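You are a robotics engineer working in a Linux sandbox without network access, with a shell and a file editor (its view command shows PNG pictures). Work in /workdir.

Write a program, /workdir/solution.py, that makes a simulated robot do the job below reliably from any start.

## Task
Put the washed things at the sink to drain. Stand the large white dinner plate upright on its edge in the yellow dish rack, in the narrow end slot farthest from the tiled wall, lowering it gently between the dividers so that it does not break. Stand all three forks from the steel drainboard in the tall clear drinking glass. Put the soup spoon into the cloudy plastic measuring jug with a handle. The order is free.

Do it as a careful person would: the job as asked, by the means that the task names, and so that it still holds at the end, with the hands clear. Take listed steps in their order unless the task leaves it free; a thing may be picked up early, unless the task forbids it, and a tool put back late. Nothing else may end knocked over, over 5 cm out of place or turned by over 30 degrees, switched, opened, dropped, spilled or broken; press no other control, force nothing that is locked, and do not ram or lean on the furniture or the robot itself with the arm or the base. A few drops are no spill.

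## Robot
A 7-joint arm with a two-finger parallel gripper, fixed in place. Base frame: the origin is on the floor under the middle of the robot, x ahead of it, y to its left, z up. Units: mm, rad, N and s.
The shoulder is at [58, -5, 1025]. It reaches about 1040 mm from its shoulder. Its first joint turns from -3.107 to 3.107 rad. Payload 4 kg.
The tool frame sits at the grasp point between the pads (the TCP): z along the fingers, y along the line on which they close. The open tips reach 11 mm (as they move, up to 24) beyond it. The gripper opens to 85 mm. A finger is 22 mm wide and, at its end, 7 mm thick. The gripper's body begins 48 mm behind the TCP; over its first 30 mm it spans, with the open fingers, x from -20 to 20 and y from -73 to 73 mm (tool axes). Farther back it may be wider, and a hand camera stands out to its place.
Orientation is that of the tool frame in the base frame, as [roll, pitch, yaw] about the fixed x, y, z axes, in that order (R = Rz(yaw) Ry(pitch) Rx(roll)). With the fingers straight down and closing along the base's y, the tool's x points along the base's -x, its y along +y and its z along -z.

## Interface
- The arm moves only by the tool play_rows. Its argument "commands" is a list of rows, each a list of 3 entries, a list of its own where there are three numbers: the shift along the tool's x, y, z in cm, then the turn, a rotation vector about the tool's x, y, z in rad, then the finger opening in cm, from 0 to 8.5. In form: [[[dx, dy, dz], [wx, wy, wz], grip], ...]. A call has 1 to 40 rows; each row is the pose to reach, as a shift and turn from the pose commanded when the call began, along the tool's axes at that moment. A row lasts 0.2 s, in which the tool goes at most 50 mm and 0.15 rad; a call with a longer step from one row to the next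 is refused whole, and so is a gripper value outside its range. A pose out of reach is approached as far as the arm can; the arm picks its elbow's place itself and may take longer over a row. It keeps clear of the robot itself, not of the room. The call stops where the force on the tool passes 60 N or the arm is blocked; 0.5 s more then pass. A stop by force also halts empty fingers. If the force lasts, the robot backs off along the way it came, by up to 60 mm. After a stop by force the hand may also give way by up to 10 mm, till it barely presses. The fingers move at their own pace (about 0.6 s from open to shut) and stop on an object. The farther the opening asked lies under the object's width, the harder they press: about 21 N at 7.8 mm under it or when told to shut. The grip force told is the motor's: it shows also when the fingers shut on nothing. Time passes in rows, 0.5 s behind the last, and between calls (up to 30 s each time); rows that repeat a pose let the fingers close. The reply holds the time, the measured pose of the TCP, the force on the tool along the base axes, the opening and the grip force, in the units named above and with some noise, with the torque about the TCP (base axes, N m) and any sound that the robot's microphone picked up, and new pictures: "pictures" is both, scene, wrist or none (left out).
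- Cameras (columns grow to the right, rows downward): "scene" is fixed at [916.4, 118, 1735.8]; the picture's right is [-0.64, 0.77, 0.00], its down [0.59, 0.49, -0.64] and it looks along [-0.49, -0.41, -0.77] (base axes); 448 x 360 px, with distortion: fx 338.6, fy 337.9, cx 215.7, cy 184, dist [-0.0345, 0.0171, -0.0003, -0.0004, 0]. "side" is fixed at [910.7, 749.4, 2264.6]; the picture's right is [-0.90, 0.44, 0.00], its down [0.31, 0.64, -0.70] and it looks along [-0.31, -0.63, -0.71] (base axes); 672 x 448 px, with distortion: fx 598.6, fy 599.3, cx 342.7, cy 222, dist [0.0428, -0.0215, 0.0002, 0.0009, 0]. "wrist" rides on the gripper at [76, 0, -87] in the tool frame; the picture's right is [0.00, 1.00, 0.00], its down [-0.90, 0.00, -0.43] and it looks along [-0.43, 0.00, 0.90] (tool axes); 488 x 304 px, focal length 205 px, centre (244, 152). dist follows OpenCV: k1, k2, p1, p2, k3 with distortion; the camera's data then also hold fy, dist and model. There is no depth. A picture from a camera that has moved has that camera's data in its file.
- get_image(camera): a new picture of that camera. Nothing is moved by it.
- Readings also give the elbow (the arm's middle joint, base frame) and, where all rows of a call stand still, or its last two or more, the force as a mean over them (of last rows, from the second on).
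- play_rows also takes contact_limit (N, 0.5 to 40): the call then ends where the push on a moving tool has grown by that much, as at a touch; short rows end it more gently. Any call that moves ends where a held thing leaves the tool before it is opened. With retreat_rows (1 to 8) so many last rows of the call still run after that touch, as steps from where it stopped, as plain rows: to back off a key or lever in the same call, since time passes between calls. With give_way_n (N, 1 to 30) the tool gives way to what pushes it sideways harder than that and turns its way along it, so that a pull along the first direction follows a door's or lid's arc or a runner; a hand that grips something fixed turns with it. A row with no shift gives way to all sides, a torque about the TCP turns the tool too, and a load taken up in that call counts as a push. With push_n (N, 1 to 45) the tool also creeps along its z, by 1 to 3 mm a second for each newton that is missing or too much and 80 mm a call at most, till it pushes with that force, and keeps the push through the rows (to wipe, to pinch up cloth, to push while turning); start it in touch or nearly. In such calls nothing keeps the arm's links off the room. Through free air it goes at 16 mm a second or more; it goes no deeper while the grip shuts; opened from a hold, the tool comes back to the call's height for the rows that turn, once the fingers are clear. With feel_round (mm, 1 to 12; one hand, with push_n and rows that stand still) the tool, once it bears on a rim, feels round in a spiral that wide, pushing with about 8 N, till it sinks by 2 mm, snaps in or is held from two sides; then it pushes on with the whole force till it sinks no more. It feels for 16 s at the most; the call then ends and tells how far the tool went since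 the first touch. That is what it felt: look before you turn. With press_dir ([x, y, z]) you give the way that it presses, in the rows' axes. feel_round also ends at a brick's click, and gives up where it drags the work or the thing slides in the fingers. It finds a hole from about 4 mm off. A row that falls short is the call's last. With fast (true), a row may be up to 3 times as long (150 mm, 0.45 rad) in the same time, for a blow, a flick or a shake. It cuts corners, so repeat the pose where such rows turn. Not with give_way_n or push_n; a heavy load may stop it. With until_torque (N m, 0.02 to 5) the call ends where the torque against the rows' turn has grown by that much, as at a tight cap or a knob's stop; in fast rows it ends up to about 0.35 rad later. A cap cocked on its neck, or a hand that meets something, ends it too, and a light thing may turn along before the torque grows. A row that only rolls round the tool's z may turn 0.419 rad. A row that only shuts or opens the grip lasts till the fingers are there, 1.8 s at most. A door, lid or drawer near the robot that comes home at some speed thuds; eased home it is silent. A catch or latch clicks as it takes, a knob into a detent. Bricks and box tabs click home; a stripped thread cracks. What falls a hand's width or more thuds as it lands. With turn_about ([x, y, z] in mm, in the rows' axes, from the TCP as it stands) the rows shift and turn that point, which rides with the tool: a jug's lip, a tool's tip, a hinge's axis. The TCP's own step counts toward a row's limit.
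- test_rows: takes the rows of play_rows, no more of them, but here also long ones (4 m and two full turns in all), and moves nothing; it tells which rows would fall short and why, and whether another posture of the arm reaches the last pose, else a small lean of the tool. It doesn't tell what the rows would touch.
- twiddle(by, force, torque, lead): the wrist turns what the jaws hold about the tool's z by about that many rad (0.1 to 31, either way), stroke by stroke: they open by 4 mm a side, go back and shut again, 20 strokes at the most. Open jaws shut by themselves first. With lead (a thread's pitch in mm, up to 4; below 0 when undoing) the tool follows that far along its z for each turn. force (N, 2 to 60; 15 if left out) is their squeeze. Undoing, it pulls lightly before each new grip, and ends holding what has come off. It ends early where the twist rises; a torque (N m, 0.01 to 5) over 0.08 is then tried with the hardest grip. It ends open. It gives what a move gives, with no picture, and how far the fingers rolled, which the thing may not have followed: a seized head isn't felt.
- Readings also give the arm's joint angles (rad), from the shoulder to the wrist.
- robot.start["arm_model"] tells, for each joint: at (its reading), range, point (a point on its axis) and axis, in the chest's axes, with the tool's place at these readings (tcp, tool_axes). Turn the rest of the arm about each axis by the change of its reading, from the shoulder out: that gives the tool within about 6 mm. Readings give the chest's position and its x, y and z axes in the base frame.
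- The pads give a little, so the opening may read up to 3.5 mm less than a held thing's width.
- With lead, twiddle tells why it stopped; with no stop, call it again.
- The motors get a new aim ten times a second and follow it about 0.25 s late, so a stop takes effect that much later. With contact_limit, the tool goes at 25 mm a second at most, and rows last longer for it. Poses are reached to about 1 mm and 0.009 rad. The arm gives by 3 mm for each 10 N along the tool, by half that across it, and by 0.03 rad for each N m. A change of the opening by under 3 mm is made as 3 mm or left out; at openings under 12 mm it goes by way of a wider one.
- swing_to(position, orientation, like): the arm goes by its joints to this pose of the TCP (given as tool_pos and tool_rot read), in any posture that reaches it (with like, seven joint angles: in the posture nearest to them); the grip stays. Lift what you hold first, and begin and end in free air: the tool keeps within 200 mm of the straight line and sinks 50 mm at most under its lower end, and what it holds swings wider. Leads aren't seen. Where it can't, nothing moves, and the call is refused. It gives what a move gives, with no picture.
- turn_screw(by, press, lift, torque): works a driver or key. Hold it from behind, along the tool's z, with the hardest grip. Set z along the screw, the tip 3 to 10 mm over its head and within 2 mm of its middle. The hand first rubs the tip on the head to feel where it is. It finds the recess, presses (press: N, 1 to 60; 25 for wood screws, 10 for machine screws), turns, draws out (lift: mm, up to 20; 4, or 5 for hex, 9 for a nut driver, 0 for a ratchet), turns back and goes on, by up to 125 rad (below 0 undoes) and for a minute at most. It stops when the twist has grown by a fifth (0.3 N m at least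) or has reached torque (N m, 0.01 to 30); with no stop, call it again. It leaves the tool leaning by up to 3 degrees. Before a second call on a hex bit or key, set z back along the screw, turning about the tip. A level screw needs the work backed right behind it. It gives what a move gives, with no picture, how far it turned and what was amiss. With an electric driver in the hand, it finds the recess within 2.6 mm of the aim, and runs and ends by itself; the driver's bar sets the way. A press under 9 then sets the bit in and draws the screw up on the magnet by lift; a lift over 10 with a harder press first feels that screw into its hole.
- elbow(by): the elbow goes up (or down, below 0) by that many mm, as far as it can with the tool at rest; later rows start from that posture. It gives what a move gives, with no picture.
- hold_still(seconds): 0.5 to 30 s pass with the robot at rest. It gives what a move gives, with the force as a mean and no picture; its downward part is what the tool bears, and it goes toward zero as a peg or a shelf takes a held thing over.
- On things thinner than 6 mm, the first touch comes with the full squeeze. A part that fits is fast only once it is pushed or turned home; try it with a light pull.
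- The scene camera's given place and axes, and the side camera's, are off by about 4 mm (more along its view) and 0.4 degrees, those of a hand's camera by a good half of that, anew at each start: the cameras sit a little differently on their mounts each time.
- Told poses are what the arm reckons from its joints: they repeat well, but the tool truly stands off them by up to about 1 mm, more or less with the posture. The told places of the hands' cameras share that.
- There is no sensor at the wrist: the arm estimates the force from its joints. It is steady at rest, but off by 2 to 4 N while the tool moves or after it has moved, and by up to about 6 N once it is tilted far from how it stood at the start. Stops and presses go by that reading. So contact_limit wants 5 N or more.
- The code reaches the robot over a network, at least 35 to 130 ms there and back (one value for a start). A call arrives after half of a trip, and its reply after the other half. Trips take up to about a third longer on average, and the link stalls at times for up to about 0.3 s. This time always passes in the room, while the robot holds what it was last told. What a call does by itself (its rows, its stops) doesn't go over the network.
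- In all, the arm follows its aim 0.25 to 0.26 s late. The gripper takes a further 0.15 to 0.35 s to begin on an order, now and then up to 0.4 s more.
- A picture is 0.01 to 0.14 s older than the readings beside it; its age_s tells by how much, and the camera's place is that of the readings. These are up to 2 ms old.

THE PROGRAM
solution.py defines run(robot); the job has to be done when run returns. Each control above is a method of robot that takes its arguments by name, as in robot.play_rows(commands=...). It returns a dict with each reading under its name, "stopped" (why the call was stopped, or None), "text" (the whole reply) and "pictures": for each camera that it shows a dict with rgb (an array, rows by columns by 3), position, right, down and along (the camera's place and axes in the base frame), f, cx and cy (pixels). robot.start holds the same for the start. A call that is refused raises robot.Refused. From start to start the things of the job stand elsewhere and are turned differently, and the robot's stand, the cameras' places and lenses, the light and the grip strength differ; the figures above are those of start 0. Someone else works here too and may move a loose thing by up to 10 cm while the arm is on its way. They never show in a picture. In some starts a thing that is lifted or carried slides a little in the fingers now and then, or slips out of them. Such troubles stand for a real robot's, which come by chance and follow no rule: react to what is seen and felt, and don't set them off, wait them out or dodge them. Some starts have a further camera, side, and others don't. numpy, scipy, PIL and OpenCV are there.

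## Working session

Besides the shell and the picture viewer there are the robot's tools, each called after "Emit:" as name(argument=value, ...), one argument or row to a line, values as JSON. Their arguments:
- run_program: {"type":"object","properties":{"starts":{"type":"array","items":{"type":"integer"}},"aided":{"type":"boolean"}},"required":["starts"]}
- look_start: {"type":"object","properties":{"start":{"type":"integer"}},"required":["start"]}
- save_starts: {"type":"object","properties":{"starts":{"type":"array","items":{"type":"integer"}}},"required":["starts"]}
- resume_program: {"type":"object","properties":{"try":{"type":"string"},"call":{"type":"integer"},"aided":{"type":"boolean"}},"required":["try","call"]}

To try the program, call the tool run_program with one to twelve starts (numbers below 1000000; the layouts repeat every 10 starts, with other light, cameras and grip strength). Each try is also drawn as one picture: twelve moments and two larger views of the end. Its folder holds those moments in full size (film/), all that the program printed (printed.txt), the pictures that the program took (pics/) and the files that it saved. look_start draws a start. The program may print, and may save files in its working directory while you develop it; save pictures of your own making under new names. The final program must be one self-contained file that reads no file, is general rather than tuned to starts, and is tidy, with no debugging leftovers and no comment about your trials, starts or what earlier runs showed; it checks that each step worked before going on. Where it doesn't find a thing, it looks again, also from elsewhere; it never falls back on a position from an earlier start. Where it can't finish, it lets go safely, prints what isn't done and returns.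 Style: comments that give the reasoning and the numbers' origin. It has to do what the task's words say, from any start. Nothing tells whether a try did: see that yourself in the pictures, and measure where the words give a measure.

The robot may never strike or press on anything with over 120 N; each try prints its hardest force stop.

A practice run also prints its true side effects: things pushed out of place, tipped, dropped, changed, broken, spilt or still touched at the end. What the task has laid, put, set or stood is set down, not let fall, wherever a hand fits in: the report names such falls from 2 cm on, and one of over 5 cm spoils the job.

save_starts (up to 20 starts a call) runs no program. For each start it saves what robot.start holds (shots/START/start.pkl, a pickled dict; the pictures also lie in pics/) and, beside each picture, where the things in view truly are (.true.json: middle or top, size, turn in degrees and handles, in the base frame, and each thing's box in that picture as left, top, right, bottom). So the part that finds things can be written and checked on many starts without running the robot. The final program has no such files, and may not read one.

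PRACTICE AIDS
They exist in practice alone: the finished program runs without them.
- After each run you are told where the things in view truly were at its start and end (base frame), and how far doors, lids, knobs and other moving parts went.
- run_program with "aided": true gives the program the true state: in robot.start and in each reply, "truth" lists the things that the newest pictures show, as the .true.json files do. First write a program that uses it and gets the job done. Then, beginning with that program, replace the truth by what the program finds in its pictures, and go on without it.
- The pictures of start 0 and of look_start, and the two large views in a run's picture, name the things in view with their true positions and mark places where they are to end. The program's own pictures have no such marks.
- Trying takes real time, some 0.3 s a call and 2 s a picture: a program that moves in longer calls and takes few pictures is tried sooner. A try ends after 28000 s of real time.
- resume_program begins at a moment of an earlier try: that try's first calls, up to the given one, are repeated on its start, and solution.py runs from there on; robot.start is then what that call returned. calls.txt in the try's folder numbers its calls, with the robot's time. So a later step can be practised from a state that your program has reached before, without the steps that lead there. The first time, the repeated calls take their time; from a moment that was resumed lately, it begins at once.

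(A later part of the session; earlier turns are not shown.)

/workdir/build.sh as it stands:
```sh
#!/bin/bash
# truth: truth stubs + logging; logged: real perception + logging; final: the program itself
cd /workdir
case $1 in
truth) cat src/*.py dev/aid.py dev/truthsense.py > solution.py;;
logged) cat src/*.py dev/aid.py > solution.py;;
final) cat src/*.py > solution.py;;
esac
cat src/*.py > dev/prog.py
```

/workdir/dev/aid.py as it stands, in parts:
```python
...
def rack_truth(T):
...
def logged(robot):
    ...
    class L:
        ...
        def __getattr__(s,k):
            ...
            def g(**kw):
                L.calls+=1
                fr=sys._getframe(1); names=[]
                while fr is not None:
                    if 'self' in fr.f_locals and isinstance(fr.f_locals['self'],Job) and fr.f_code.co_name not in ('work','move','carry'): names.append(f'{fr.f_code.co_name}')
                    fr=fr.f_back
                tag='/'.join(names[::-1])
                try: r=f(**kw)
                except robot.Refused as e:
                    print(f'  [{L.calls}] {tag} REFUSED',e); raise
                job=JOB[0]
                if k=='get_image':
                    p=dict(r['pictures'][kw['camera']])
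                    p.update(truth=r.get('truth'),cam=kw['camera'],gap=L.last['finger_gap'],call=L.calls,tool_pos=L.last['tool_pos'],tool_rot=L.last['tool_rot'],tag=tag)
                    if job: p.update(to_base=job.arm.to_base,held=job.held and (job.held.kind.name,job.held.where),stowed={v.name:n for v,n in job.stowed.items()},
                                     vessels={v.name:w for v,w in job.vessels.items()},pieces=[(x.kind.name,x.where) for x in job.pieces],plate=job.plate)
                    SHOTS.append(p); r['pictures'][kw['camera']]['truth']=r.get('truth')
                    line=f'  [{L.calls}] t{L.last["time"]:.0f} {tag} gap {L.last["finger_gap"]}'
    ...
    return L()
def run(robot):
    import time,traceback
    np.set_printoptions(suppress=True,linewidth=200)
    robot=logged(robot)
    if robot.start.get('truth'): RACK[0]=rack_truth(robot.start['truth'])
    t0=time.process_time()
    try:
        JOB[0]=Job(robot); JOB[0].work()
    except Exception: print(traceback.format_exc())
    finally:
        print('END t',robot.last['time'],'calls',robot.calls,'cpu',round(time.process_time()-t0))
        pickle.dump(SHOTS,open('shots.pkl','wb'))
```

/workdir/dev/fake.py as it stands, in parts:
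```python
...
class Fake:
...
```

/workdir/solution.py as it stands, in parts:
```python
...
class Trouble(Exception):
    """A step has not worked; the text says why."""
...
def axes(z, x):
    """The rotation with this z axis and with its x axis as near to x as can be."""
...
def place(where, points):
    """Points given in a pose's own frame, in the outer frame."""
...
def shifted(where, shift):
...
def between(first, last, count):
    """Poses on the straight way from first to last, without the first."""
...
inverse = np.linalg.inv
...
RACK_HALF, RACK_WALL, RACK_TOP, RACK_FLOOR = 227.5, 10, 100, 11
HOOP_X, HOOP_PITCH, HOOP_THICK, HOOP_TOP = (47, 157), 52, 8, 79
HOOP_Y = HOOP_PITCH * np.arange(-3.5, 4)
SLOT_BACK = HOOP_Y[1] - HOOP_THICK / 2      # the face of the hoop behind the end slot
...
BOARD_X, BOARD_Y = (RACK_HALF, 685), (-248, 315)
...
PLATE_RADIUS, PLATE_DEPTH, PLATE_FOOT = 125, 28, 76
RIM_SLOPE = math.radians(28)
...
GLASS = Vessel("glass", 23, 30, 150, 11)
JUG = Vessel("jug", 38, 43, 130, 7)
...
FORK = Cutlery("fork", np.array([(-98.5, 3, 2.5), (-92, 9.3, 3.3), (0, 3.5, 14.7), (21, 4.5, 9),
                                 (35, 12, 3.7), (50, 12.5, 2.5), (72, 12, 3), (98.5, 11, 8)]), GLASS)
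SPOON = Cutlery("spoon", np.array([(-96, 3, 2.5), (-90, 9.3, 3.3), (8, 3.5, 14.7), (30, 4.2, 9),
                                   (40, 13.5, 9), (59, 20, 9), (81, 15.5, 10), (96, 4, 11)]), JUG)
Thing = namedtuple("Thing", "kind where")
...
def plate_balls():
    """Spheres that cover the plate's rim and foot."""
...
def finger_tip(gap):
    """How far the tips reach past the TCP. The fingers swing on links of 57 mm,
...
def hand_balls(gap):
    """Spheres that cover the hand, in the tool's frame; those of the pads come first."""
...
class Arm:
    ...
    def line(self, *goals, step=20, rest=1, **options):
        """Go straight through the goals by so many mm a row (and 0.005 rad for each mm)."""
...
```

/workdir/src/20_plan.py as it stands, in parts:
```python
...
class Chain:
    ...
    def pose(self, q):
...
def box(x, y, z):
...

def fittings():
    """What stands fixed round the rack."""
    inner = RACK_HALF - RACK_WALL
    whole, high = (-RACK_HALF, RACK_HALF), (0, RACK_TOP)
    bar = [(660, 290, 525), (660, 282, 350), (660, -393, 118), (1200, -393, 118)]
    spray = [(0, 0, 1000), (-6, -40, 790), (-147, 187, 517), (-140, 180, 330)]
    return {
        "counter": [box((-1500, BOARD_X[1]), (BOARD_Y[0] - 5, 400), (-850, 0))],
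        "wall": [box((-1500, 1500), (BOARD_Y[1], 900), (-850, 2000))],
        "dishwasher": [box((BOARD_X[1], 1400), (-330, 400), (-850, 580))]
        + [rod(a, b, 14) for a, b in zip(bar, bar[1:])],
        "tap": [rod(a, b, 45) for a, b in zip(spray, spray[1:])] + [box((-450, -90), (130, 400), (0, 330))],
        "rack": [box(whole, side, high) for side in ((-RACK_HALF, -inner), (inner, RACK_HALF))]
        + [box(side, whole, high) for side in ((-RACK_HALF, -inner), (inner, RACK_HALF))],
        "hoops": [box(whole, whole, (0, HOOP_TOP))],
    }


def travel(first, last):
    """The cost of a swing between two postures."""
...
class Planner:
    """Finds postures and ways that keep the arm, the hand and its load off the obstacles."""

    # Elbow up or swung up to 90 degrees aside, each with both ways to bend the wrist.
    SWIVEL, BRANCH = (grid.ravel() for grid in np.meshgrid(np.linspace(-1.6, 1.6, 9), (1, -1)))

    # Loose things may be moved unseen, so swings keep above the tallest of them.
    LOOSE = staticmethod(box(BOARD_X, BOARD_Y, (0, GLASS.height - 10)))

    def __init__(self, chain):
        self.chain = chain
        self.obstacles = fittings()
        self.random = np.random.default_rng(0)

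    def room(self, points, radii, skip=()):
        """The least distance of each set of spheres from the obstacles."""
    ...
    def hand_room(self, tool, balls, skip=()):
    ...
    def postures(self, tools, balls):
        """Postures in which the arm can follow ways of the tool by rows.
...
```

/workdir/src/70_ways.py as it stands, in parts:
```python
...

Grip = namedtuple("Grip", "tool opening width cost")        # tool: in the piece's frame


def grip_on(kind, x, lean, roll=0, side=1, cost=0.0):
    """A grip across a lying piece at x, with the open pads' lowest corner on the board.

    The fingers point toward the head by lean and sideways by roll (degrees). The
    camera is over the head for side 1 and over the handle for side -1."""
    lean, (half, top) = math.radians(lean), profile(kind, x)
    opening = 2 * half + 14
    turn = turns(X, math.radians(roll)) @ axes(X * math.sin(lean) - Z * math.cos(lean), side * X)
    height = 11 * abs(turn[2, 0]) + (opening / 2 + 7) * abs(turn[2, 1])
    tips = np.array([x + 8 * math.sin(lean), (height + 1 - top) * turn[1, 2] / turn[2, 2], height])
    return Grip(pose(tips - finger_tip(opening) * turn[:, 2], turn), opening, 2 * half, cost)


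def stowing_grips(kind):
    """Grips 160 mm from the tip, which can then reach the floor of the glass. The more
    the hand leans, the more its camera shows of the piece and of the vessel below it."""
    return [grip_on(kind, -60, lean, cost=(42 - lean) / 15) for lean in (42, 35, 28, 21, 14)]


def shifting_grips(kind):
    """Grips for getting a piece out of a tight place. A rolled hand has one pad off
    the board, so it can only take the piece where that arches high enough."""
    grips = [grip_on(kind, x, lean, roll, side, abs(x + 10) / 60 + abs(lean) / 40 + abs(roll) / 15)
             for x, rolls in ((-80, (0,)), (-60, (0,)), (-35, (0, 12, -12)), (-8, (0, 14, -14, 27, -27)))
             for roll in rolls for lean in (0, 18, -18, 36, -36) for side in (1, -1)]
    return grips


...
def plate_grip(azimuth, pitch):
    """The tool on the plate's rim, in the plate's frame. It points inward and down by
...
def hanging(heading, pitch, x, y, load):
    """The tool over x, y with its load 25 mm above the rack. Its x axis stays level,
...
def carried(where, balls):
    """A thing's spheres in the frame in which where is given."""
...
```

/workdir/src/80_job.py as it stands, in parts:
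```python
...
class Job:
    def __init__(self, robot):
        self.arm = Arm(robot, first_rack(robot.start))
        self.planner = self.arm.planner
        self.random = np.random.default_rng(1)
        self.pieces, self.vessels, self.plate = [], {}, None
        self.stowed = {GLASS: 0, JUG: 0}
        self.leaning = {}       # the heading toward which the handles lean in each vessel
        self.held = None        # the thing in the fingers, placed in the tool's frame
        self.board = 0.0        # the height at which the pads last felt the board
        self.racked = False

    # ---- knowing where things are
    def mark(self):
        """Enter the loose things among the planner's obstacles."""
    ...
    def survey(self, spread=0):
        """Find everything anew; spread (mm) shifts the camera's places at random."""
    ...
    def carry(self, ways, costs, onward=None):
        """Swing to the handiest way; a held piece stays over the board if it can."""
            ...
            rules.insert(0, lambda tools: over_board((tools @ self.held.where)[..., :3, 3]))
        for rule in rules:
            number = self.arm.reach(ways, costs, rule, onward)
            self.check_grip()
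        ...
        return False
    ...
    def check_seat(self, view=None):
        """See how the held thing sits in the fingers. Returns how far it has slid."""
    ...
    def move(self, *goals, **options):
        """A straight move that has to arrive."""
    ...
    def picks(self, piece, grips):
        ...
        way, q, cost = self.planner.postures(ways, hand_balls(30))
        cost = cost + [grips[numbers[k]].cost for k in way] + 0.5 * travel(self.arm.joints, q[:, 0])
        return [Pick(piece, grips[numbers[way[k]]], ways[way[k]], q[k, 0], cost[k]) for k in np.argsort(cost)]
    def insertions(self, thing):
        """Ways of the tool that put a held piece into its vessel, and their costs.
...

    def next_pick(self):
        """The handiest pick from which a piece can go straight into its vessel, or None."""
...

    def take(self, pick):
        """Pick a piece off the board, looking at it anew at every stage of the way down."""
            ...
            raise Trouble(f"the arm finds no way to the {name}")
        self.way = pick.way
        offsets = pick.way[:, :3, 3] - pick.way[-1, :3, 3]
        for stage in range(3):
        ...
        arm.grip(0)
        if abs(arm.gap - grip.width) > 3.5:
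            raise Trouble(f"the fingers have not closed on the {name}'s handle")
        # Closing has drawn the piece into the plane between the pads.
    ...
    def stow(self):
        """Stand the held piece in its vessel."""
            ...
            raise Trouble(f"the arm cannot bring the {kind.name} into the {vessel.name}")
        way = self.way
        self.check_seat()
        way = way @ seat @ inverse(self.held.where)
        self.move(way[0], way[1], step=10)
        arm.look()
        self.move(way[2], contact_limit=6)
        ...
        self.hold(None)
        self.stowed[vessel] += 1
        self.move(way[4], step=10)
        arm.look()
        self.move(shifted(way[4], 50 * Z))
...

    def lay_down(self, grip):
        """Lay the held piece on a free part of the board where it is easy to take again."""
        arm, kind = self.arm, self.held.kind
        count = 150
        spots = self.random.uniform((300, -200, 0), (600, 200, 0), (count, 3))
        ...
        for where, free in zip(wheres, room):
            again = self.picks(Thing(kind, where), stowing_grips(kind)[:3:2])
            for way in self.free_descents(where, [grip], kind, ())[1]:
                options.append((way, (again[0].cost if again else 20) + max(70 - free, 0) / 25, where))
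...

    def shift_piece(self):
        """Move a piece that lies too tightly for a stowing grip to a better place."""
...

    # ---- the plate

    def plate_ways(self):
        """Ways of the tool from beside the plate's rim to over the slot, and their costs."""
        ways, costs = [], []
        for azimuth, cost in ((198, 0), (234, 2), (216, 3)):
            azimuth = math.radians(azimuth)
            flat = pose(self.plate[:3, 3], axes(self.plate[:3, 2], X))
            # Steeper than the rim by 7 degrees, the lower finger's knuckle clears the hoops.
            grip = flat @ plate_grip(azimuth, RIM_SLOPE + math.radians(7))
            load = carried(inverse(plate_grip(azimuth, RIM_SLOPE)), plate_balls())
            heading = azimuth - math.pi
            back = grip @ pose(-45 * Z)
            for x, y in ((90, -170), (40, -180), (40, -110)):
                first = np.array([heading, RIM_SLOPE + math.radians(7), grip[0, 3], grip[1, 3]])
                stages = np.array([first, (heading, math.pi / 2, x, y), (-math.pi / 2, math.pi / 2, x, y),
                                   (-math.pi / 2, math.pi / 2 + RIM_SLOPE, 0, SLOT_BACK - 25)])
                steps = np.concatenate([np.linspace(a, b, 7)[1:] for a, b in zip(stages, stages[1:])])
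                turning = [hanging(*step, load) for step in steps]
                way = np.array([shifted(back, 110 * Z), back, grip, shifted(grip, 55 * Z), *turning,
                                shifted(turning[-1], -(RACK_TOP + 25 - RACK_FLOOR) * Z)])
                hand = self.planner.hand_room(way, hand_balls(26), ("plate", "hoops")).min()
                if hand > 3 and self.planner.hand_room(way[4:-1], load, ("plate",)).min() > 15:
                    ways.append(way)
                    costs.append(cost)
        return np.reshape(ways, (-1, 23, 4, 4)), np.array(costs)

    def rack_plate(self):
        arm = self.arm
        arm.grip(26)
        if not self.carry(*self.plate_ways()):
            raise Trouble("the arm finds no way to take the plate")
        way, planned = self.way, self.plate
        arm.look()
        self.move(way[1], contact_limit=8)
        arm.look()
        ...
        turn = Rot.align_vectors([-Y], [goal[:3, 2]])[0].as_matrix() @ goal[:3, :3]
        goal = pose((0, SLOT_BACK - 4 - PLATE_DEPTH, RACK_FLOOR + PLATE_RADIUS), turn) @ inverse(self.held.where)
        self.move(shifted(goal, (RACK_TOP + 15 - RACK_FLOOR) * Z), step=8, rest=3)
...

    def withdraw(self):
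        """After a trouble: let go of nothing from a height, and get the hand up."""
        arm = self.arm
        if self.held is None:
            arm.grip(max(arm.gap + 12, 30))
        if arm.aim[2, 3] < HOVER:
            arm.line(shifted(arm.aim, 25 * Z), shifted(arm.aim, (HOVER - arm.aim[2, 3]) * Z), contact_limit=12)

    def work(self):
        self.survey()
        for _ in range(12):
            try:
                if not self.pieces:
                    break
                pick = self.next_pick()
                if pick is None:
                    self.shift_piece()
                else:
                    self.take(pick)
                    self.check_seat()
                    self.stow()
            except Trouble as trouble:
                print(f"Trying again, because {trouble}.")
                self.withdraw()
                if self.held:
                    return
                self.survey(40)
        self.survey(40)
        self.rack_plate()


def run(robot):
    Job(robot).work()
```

```bash
cd /workdir
python3 - <<'E'
s=open('src/20_plan.py').read()
s=s.replace('''def fittings():''','''def hoops(points):
    """The obstacle that the rack's dividers make, each taken as a solid slab."""
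    y = points[..., 1]
    nearest = np.clip(np.round((y - HOOP_Y[0]) / HOOP_PITCH), 0, len(HOOP_Y) - 1) * HOOP_PITCH + HOOP_Y[0]
    own = np.stack([np.abs(points[..., 0]), y - nearest, points[..., 2]], -1)
    return box(HOOP_X, (-HOOP_THICK / 2, HOOP_THICK / 2), (0, HOOP_TOP))(own)


def fittings():''')
s=s.replace('''        "hoops": [box(whole, whole, (0, HOOP_TOP))],
''','''        "hoops": [hoops],
''')
s=s.replace("box(BOARD_X, BOARD_Y, (0, GLASS.height - 10))","box((-RACK_HALF, BOARD_X[1]), BOARD_Y, (0, GLASS.height - 10))")
open('src/20_plan.py','w').write(s)

s=open('src/70_ways.py').read()
s=s.replace("    opening = 2 * half + 14\n","    opening = 2 * half + (9 if roll else 14)\n")
s=s.replace("for lean in (42, 35, 28, 21, 14)]","for lean in (42, 35, 28, 21, 14, 7, 0)]")
s=s.replace('''    grips = [grip_on(kind, x, lean, roll, side, abs(x + 10) / 60 + abs(lean) / 40 + abs(roll) / 15)
             for x, rolls in ((-80, (0,)), (-60, (0,)), (-35, (0, 12, -12)), (-8, (0, 14, -14, 27, -27)))
             for roll in rolls for lean in (0, 18, -18, 36, -36) for side in (1, -1)]
    return grips
''','''    places = ((-80, [0]), (-60, [0]), (-30, [0, 12, -12]), (-3, [0, 10, -10, 18, -18, 25, -25]))
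    return [grip_on(kind, x, lean, roll, side, abs(x) / 60 + abs(lean) / 40 + (roll / 14) ** 2)
            for x, rolls in places for roll in rolls for lean in (0, 18, -18, 36, -36) for side in (1, -1)]
''')
open('src/70_ways.py','w').write(s)

s=open('src/80_job.py').read()
a=s.index("    def next_pick(self):"); b=s.index("    def take(self, pick):")
s=s[:a]+'''    def onward(self, kind):
        """The stowing grips with which this kind can be brought into its vessel, each with
        the postures for that and their costs."""
        found = []
        for grip in stowing_grips(kind) if kind.vessel in self.vessels else ():
            ways, costs = self.insertions(Thing(kind, inverse(grip.tool)))
            way, q, cost = self.planner.postures(ways, hand_balls(30))
            if len(way):
                found.append((grip, q[:, 0], cost + costs[way]))
        return found

    def next_pick(self):
        """The handiest pick from which a piece can go straight into its vessel. Failing
        that, the handiest for moving one to a better place. Also which of the two it is."""
        direct, tight = [], []
        for kind in (FORK, SPOON):
            pieces = [piece for piece in self.pieces if piece.kind is kind]
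            for grip, q, cost in self.onward(kind) if pieces else ():
                tight += [piece for piece in pieces if not any(piece is other for other in tight)]
                direct += [pick._replace(cost=pick.cost + (cost + travel(pick.posture, q)).min())
                           for piece in pieces for pick in self.picks(piece, [grip])]
        picks = direct or [pick for piece in tight for pick in self.picks(piece, shifting_grips(piece.kind))]
        if not picks:
            raise Trouble("the hand cannot get at the cutlery that is left")
        # After a failure, chance has a say, so that the same pick is not tried over and over.
        return min(picks, key=lambda pick: pick.cost + min(self.failures, 3) * self.random.random()), bool(direct)

'''+s[b:]
a=s.index("    def shift_piece(self):"); b=s.index("    # ---- the plate")
s=s[:a]+s[b:]
s=s.replace("        self.racked = False\n","        self.back = []          # the poses through which the hand gets back into free air\n        self.failures = 0\n        self.racked = False\n")
s=s.replace('''        self.way = pick.way
''','''        self.back = pick.way[[-2, 0]]
''')
s=s.replace('''        cost = cost + [grips[numbers[k]].cost for k in way] + 0.5 * travel(self.arm.joints, q[:, 0])''','''        cost = (cost + [grips[numbers[k]].cost for k in way] + 0.5 * travel(self.arm.joints, q[:, 0])
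                + np.linalg.norm(ways[way, 0, :2, 3] - ways[way, -1, :2, 3], axis=1) / 300)''')
s=s.replace('''        way = way @ seat @ inverse(self.held.where)
''','''        way = way @ seat @ inverse(self.held.where)
        self.back = way[2::-1]
''')
s=s.replace('''        self.stowed[vessel] += 1
''','''        self.stowed[vessel] += 1
        self.back = [way[4], shifted(way[4], 50 * Z)]
''')
s=s.replace('''    def lay_down(self, grip):
        """Lay the held piece on a free part of the board where it is easy to take again."""
        arm, kind = self.arm, self.held.kind
''','''    def lay_down(self):
        """Lay the held piece on a free part of the board where it is easy to take again."""
        arm, kind = self.arm, self.held.kind
        tool, opening = inverse(self.held.where), arm.gap + 10
        corners = [(x, y, finger_tip(opening)) for x in (-11, 11) for y in (-opening / 2 - 7, opening / 2 + 7)]
        grip = Grip(shifted(tool, max(0, -place(tool, corners)[:, 2].min()) * Z), opening, arm.gap, 0)
        wanted = [found[0] for found in self.onward(kind)][:3]
''')
s=s.replace("            again = self.picks(Thing(kind, where), stowing_grips(kind)[:3:2])\n","            again = wanted and self.picks(Thing(kind, where), wanted)\n")
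s=s.replace('''        way = self.way
        self.move(way[-2], shifted''','''        way = self.way
        self.back = way[[-2, 0]]
        self.move(way[-2], shifted''')
a=s.index("    def plate_ways(self):"); b=s.index("    def rack_plate(self):")
s=s[:a]+'''    def plate_ways(self):
        """Ways of the tool from beside the plate's rim to over the slot, and their costs."""
        flat = pose(self.plate[:3, 3], axes(self.plate[:3, 2], X))
        ways, costs = [], []
        # Held steeper than the rim slopes, the lower finger's linkage can clear the hoops.
        for azimuth, steeper in itertools.product(range(0, 360, 9), (6, 10, 14)):
            cost = steeper / 8 + abs(azimuth % 36 - 18) / 9
            azimuth, pitch = math.radians(azimuth), RIM_SLOPE + math.radians(steeper)
            grip = shifted(flat @ plate_grip(azimuth, pitch), 3 * Z)
            back = grip @ pose(-42 * Z)
            inward = np.concatenate([[shifted(back, 110 * Z), back], between(back, grip, 3), [shifted(grip, 55 * Z)]])
            if self.planner.hand_room(inward, hand_balls(PLATE_OPENING), ("plate",)).min() < 3:
                continue
            load = carried(inverse(plate_grip(azimuth, RIM_SLOPE)), plate_balls())
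            heading = azimuth - math.pi
            for x, y in ((90, -170), (40, -180), (40, -110)):
                stages = np.array([(heading, pitch, *grip[:2, 3]), (heading, math.pi / 2, x, y),
                                   (-math.pi / 2, math.pi / 2, x, y),
                                   (-math.pi / 2, math.pi / 2 + RIM_SLOPE, 0, SLOT_BACK - 25)])
                steps = np.concatenate([np.linspace(a, b, 7)[1:] for a, b in zip(stages, stages[1:])])
                turning = np.array([hanging(*step, load) for step in steps])
                if self.planner.hand_room(turning, np.vstack([hand_balls(5), load]), ("plate",)).min() > 15:
                    down = shifted(turning[-1], -(RACK_TOP + 25 - RACK_FLOOR) * Z)
                    ways.append(np.concatenate([inward[[0, 1, 4, 5]], turning, [down]]))
                    costs.append(cost)
        return np.reshape(ways, (-1, 23, 4, 4)), np.array(costs)

'''+s[b:]
s=s.replace("        arm.grip(26)\n","        arm.grip(PLATE_OPENING)\n")
s=s.replace("        way, planned = self.way, self.plate\n","        way, planned = self.way, self.plate\n        self.back = way[1::-1]\n")
s=s.replace("SLOT_BACK - 4 - PLATE_DEPTH, RACK_FLOOR + PLATE_RADIUS), turn)","SLOT_BACK - 6 - PLATE_DEPTH, RACK_FLOOR + PLATE_RADIUS), turn)")
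a=s.index("    def withdraw(self):"); b=s.index("def run(robot):")
s=s[:a]+'''    def withdraw(self):
        """After a trouble, get the hand back into free air the way it came."""
        arm = self.arm
        if self.held is None and arm.opening == 0:
            arm.grip(arm.gap + 14)
        for goal in self.back:
            if goal[2, 3] > arm.aim[2, 3] + 2:
                arm.line(goal, contact_limit=15)
        self.back = []

    def work(self):
        self.survey()
        for _ in range(12):
            try:
                if self.held:
                    self.lay_down()
                    self.survey(40)
                if not self.pieces:
                    break
                pick, direct = self.next_pick()
                self.take(pick)
                if direct:
                    self.check_seat()
                    self.stow()
                else:
                    self.lay_down()
                self.failures = 0
            except Trouble as trouble:
                print(f"Trying again, because {trouble}.")
                self.failures += 1
                self.withdraw()
                if not self.held:
                    self.survey(40)
        self.survey(40)
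        self.rack_plate()


'''+s[b:]
s=s.replace('''        for rule in rules:
''','''        self.back = []
        for rule in rules:
''')
s=s.replace('''        if abs(arm.gap - grip.width) > 3.5:
            raise Trouble(f"the fingers have not closed on the {name}'s handle")''','''        if abs(arm.gap - grip.width) > 3.5:
            raise Trouble(f"the fingers have shut to {arm.gap:.0f} mm, which is not the {name}'s width")''')
open('src/80_job.py','w').write(s)
s=open('src/70_ways.py').read()
s=s.replace('''
Grip = namedtuple''','''PLATE_OPENING = 22  # 8 mm to spare on either side of the rim

Grip = namedtuple''')
open('src/70_ways.py','w').write(s)
s=open('dev/aid.py').read()
s=s.replace("REFUSED',e); raise","REFUSED',e,np.round(L.last['joint angles'],2),np.round(kw.get('like',0),2)); raise")
open('dev/aid.py','w').write(s)
E
./build.sh truth
cat > t.py <<'E'
import sys; sys.path.insert(0,'dev')
from fake import *
from solution import *
np.set_printoptions(suppress=True,linewidth=200,precision=2)
import io,contextlib
def job(n):
    f=Fake(n); S.RACK[0]=rack_truth(f.T)
    with contextlib.redirect_stdout(io.StringIO()):
        j=Job(logged(f)); j.survey()
    return j
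for n in range(10):
    j=job(n); P=j.planner; j.stowed[GLASS]=3; j.stowed[JUG]=1; j.mark()
    ways,c=j.plate_ways(); w,q,cost=P.postures(ways,hand_balls(26)); 
    d={}
    for k,cc in zip(w,cost):
        z=ways[k][2][:3,2]; key=(round(math.degrees(math.atan2(-z[1],-z[0]))%360),round(math.degrees(math.asin(-z[2]))))
        d[key]=min(d.get(key,99),round(float(cc+c[k]),1))
    print(n,len(ways),d)
E
python3 t.py
```

```text
0 36 {(206, 36): 3.4, (206, 40): 3.9, (215, 36): 3.9, (215, 40): 4.4, (224, 33): 2.4, (224, 37): 2.9, (224, 41): 3.4}
1 22 {(197, 40): 2.9, (206, 36): 3.0, (206, 40): 3.1, (215, 36): 4.0, (215, 40): 4.0, (224, 33): 2.0, (224, 37): 2.5, (224, 41): 3.0}
2 24 {(206, 36): 3.1, (206, 40): 3.5, (215, 36): 3.6, (215, 40): 4.1, (224, 33): 2.2, (224, 37): 2.7, (224, 41): 3.2}
3 12 {(197, 40): 2.6, (206, 40): 3.0, (215, 40): 3.8, (224, 41): 2.8}
4 36 {(215, 36): 4.0, (215, 40): 4.4, (224, 33): 2.2, (224, 37): 2.7, (224, 41): 3.2}
5 36 {(197, 40): 2.9, (206, 36): 2.7, (206, 40): 3.1, (215, 36): 3.4, (215, 40): 3.9, (224, 33): 1.9, (224, 37): 2.4, (224, 41): 2.9}
6 36 {(215, 36): 4.0, (215, 40): 4.4, (224, 33): 2.2, (224, 37): 2.7, (224, 41): 3.2}
7 36 {(206, 36): 3.1, (206, 40): 3.5, (215, 36): 3.5, (215, 40): 4.0, (224, 33): 2.0, (224, 37): 2.5, (224, 41): 3.0}
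8 36 {(206, 36): 3.1, (206, 40): 3.5, (215, 36): 3.5, (215, 40): 4.0, (224, 33): 2.0, (224, 37): 2.5, (224, 41): 3.0}
9 35 {(206, 36): 3.1, (206, 40): 3.5, (215, 36): 3.5, (215, 40): 4.0, (224, 33): 2.2, (224, 37): 2.5, (224, 41): 3.0}
```

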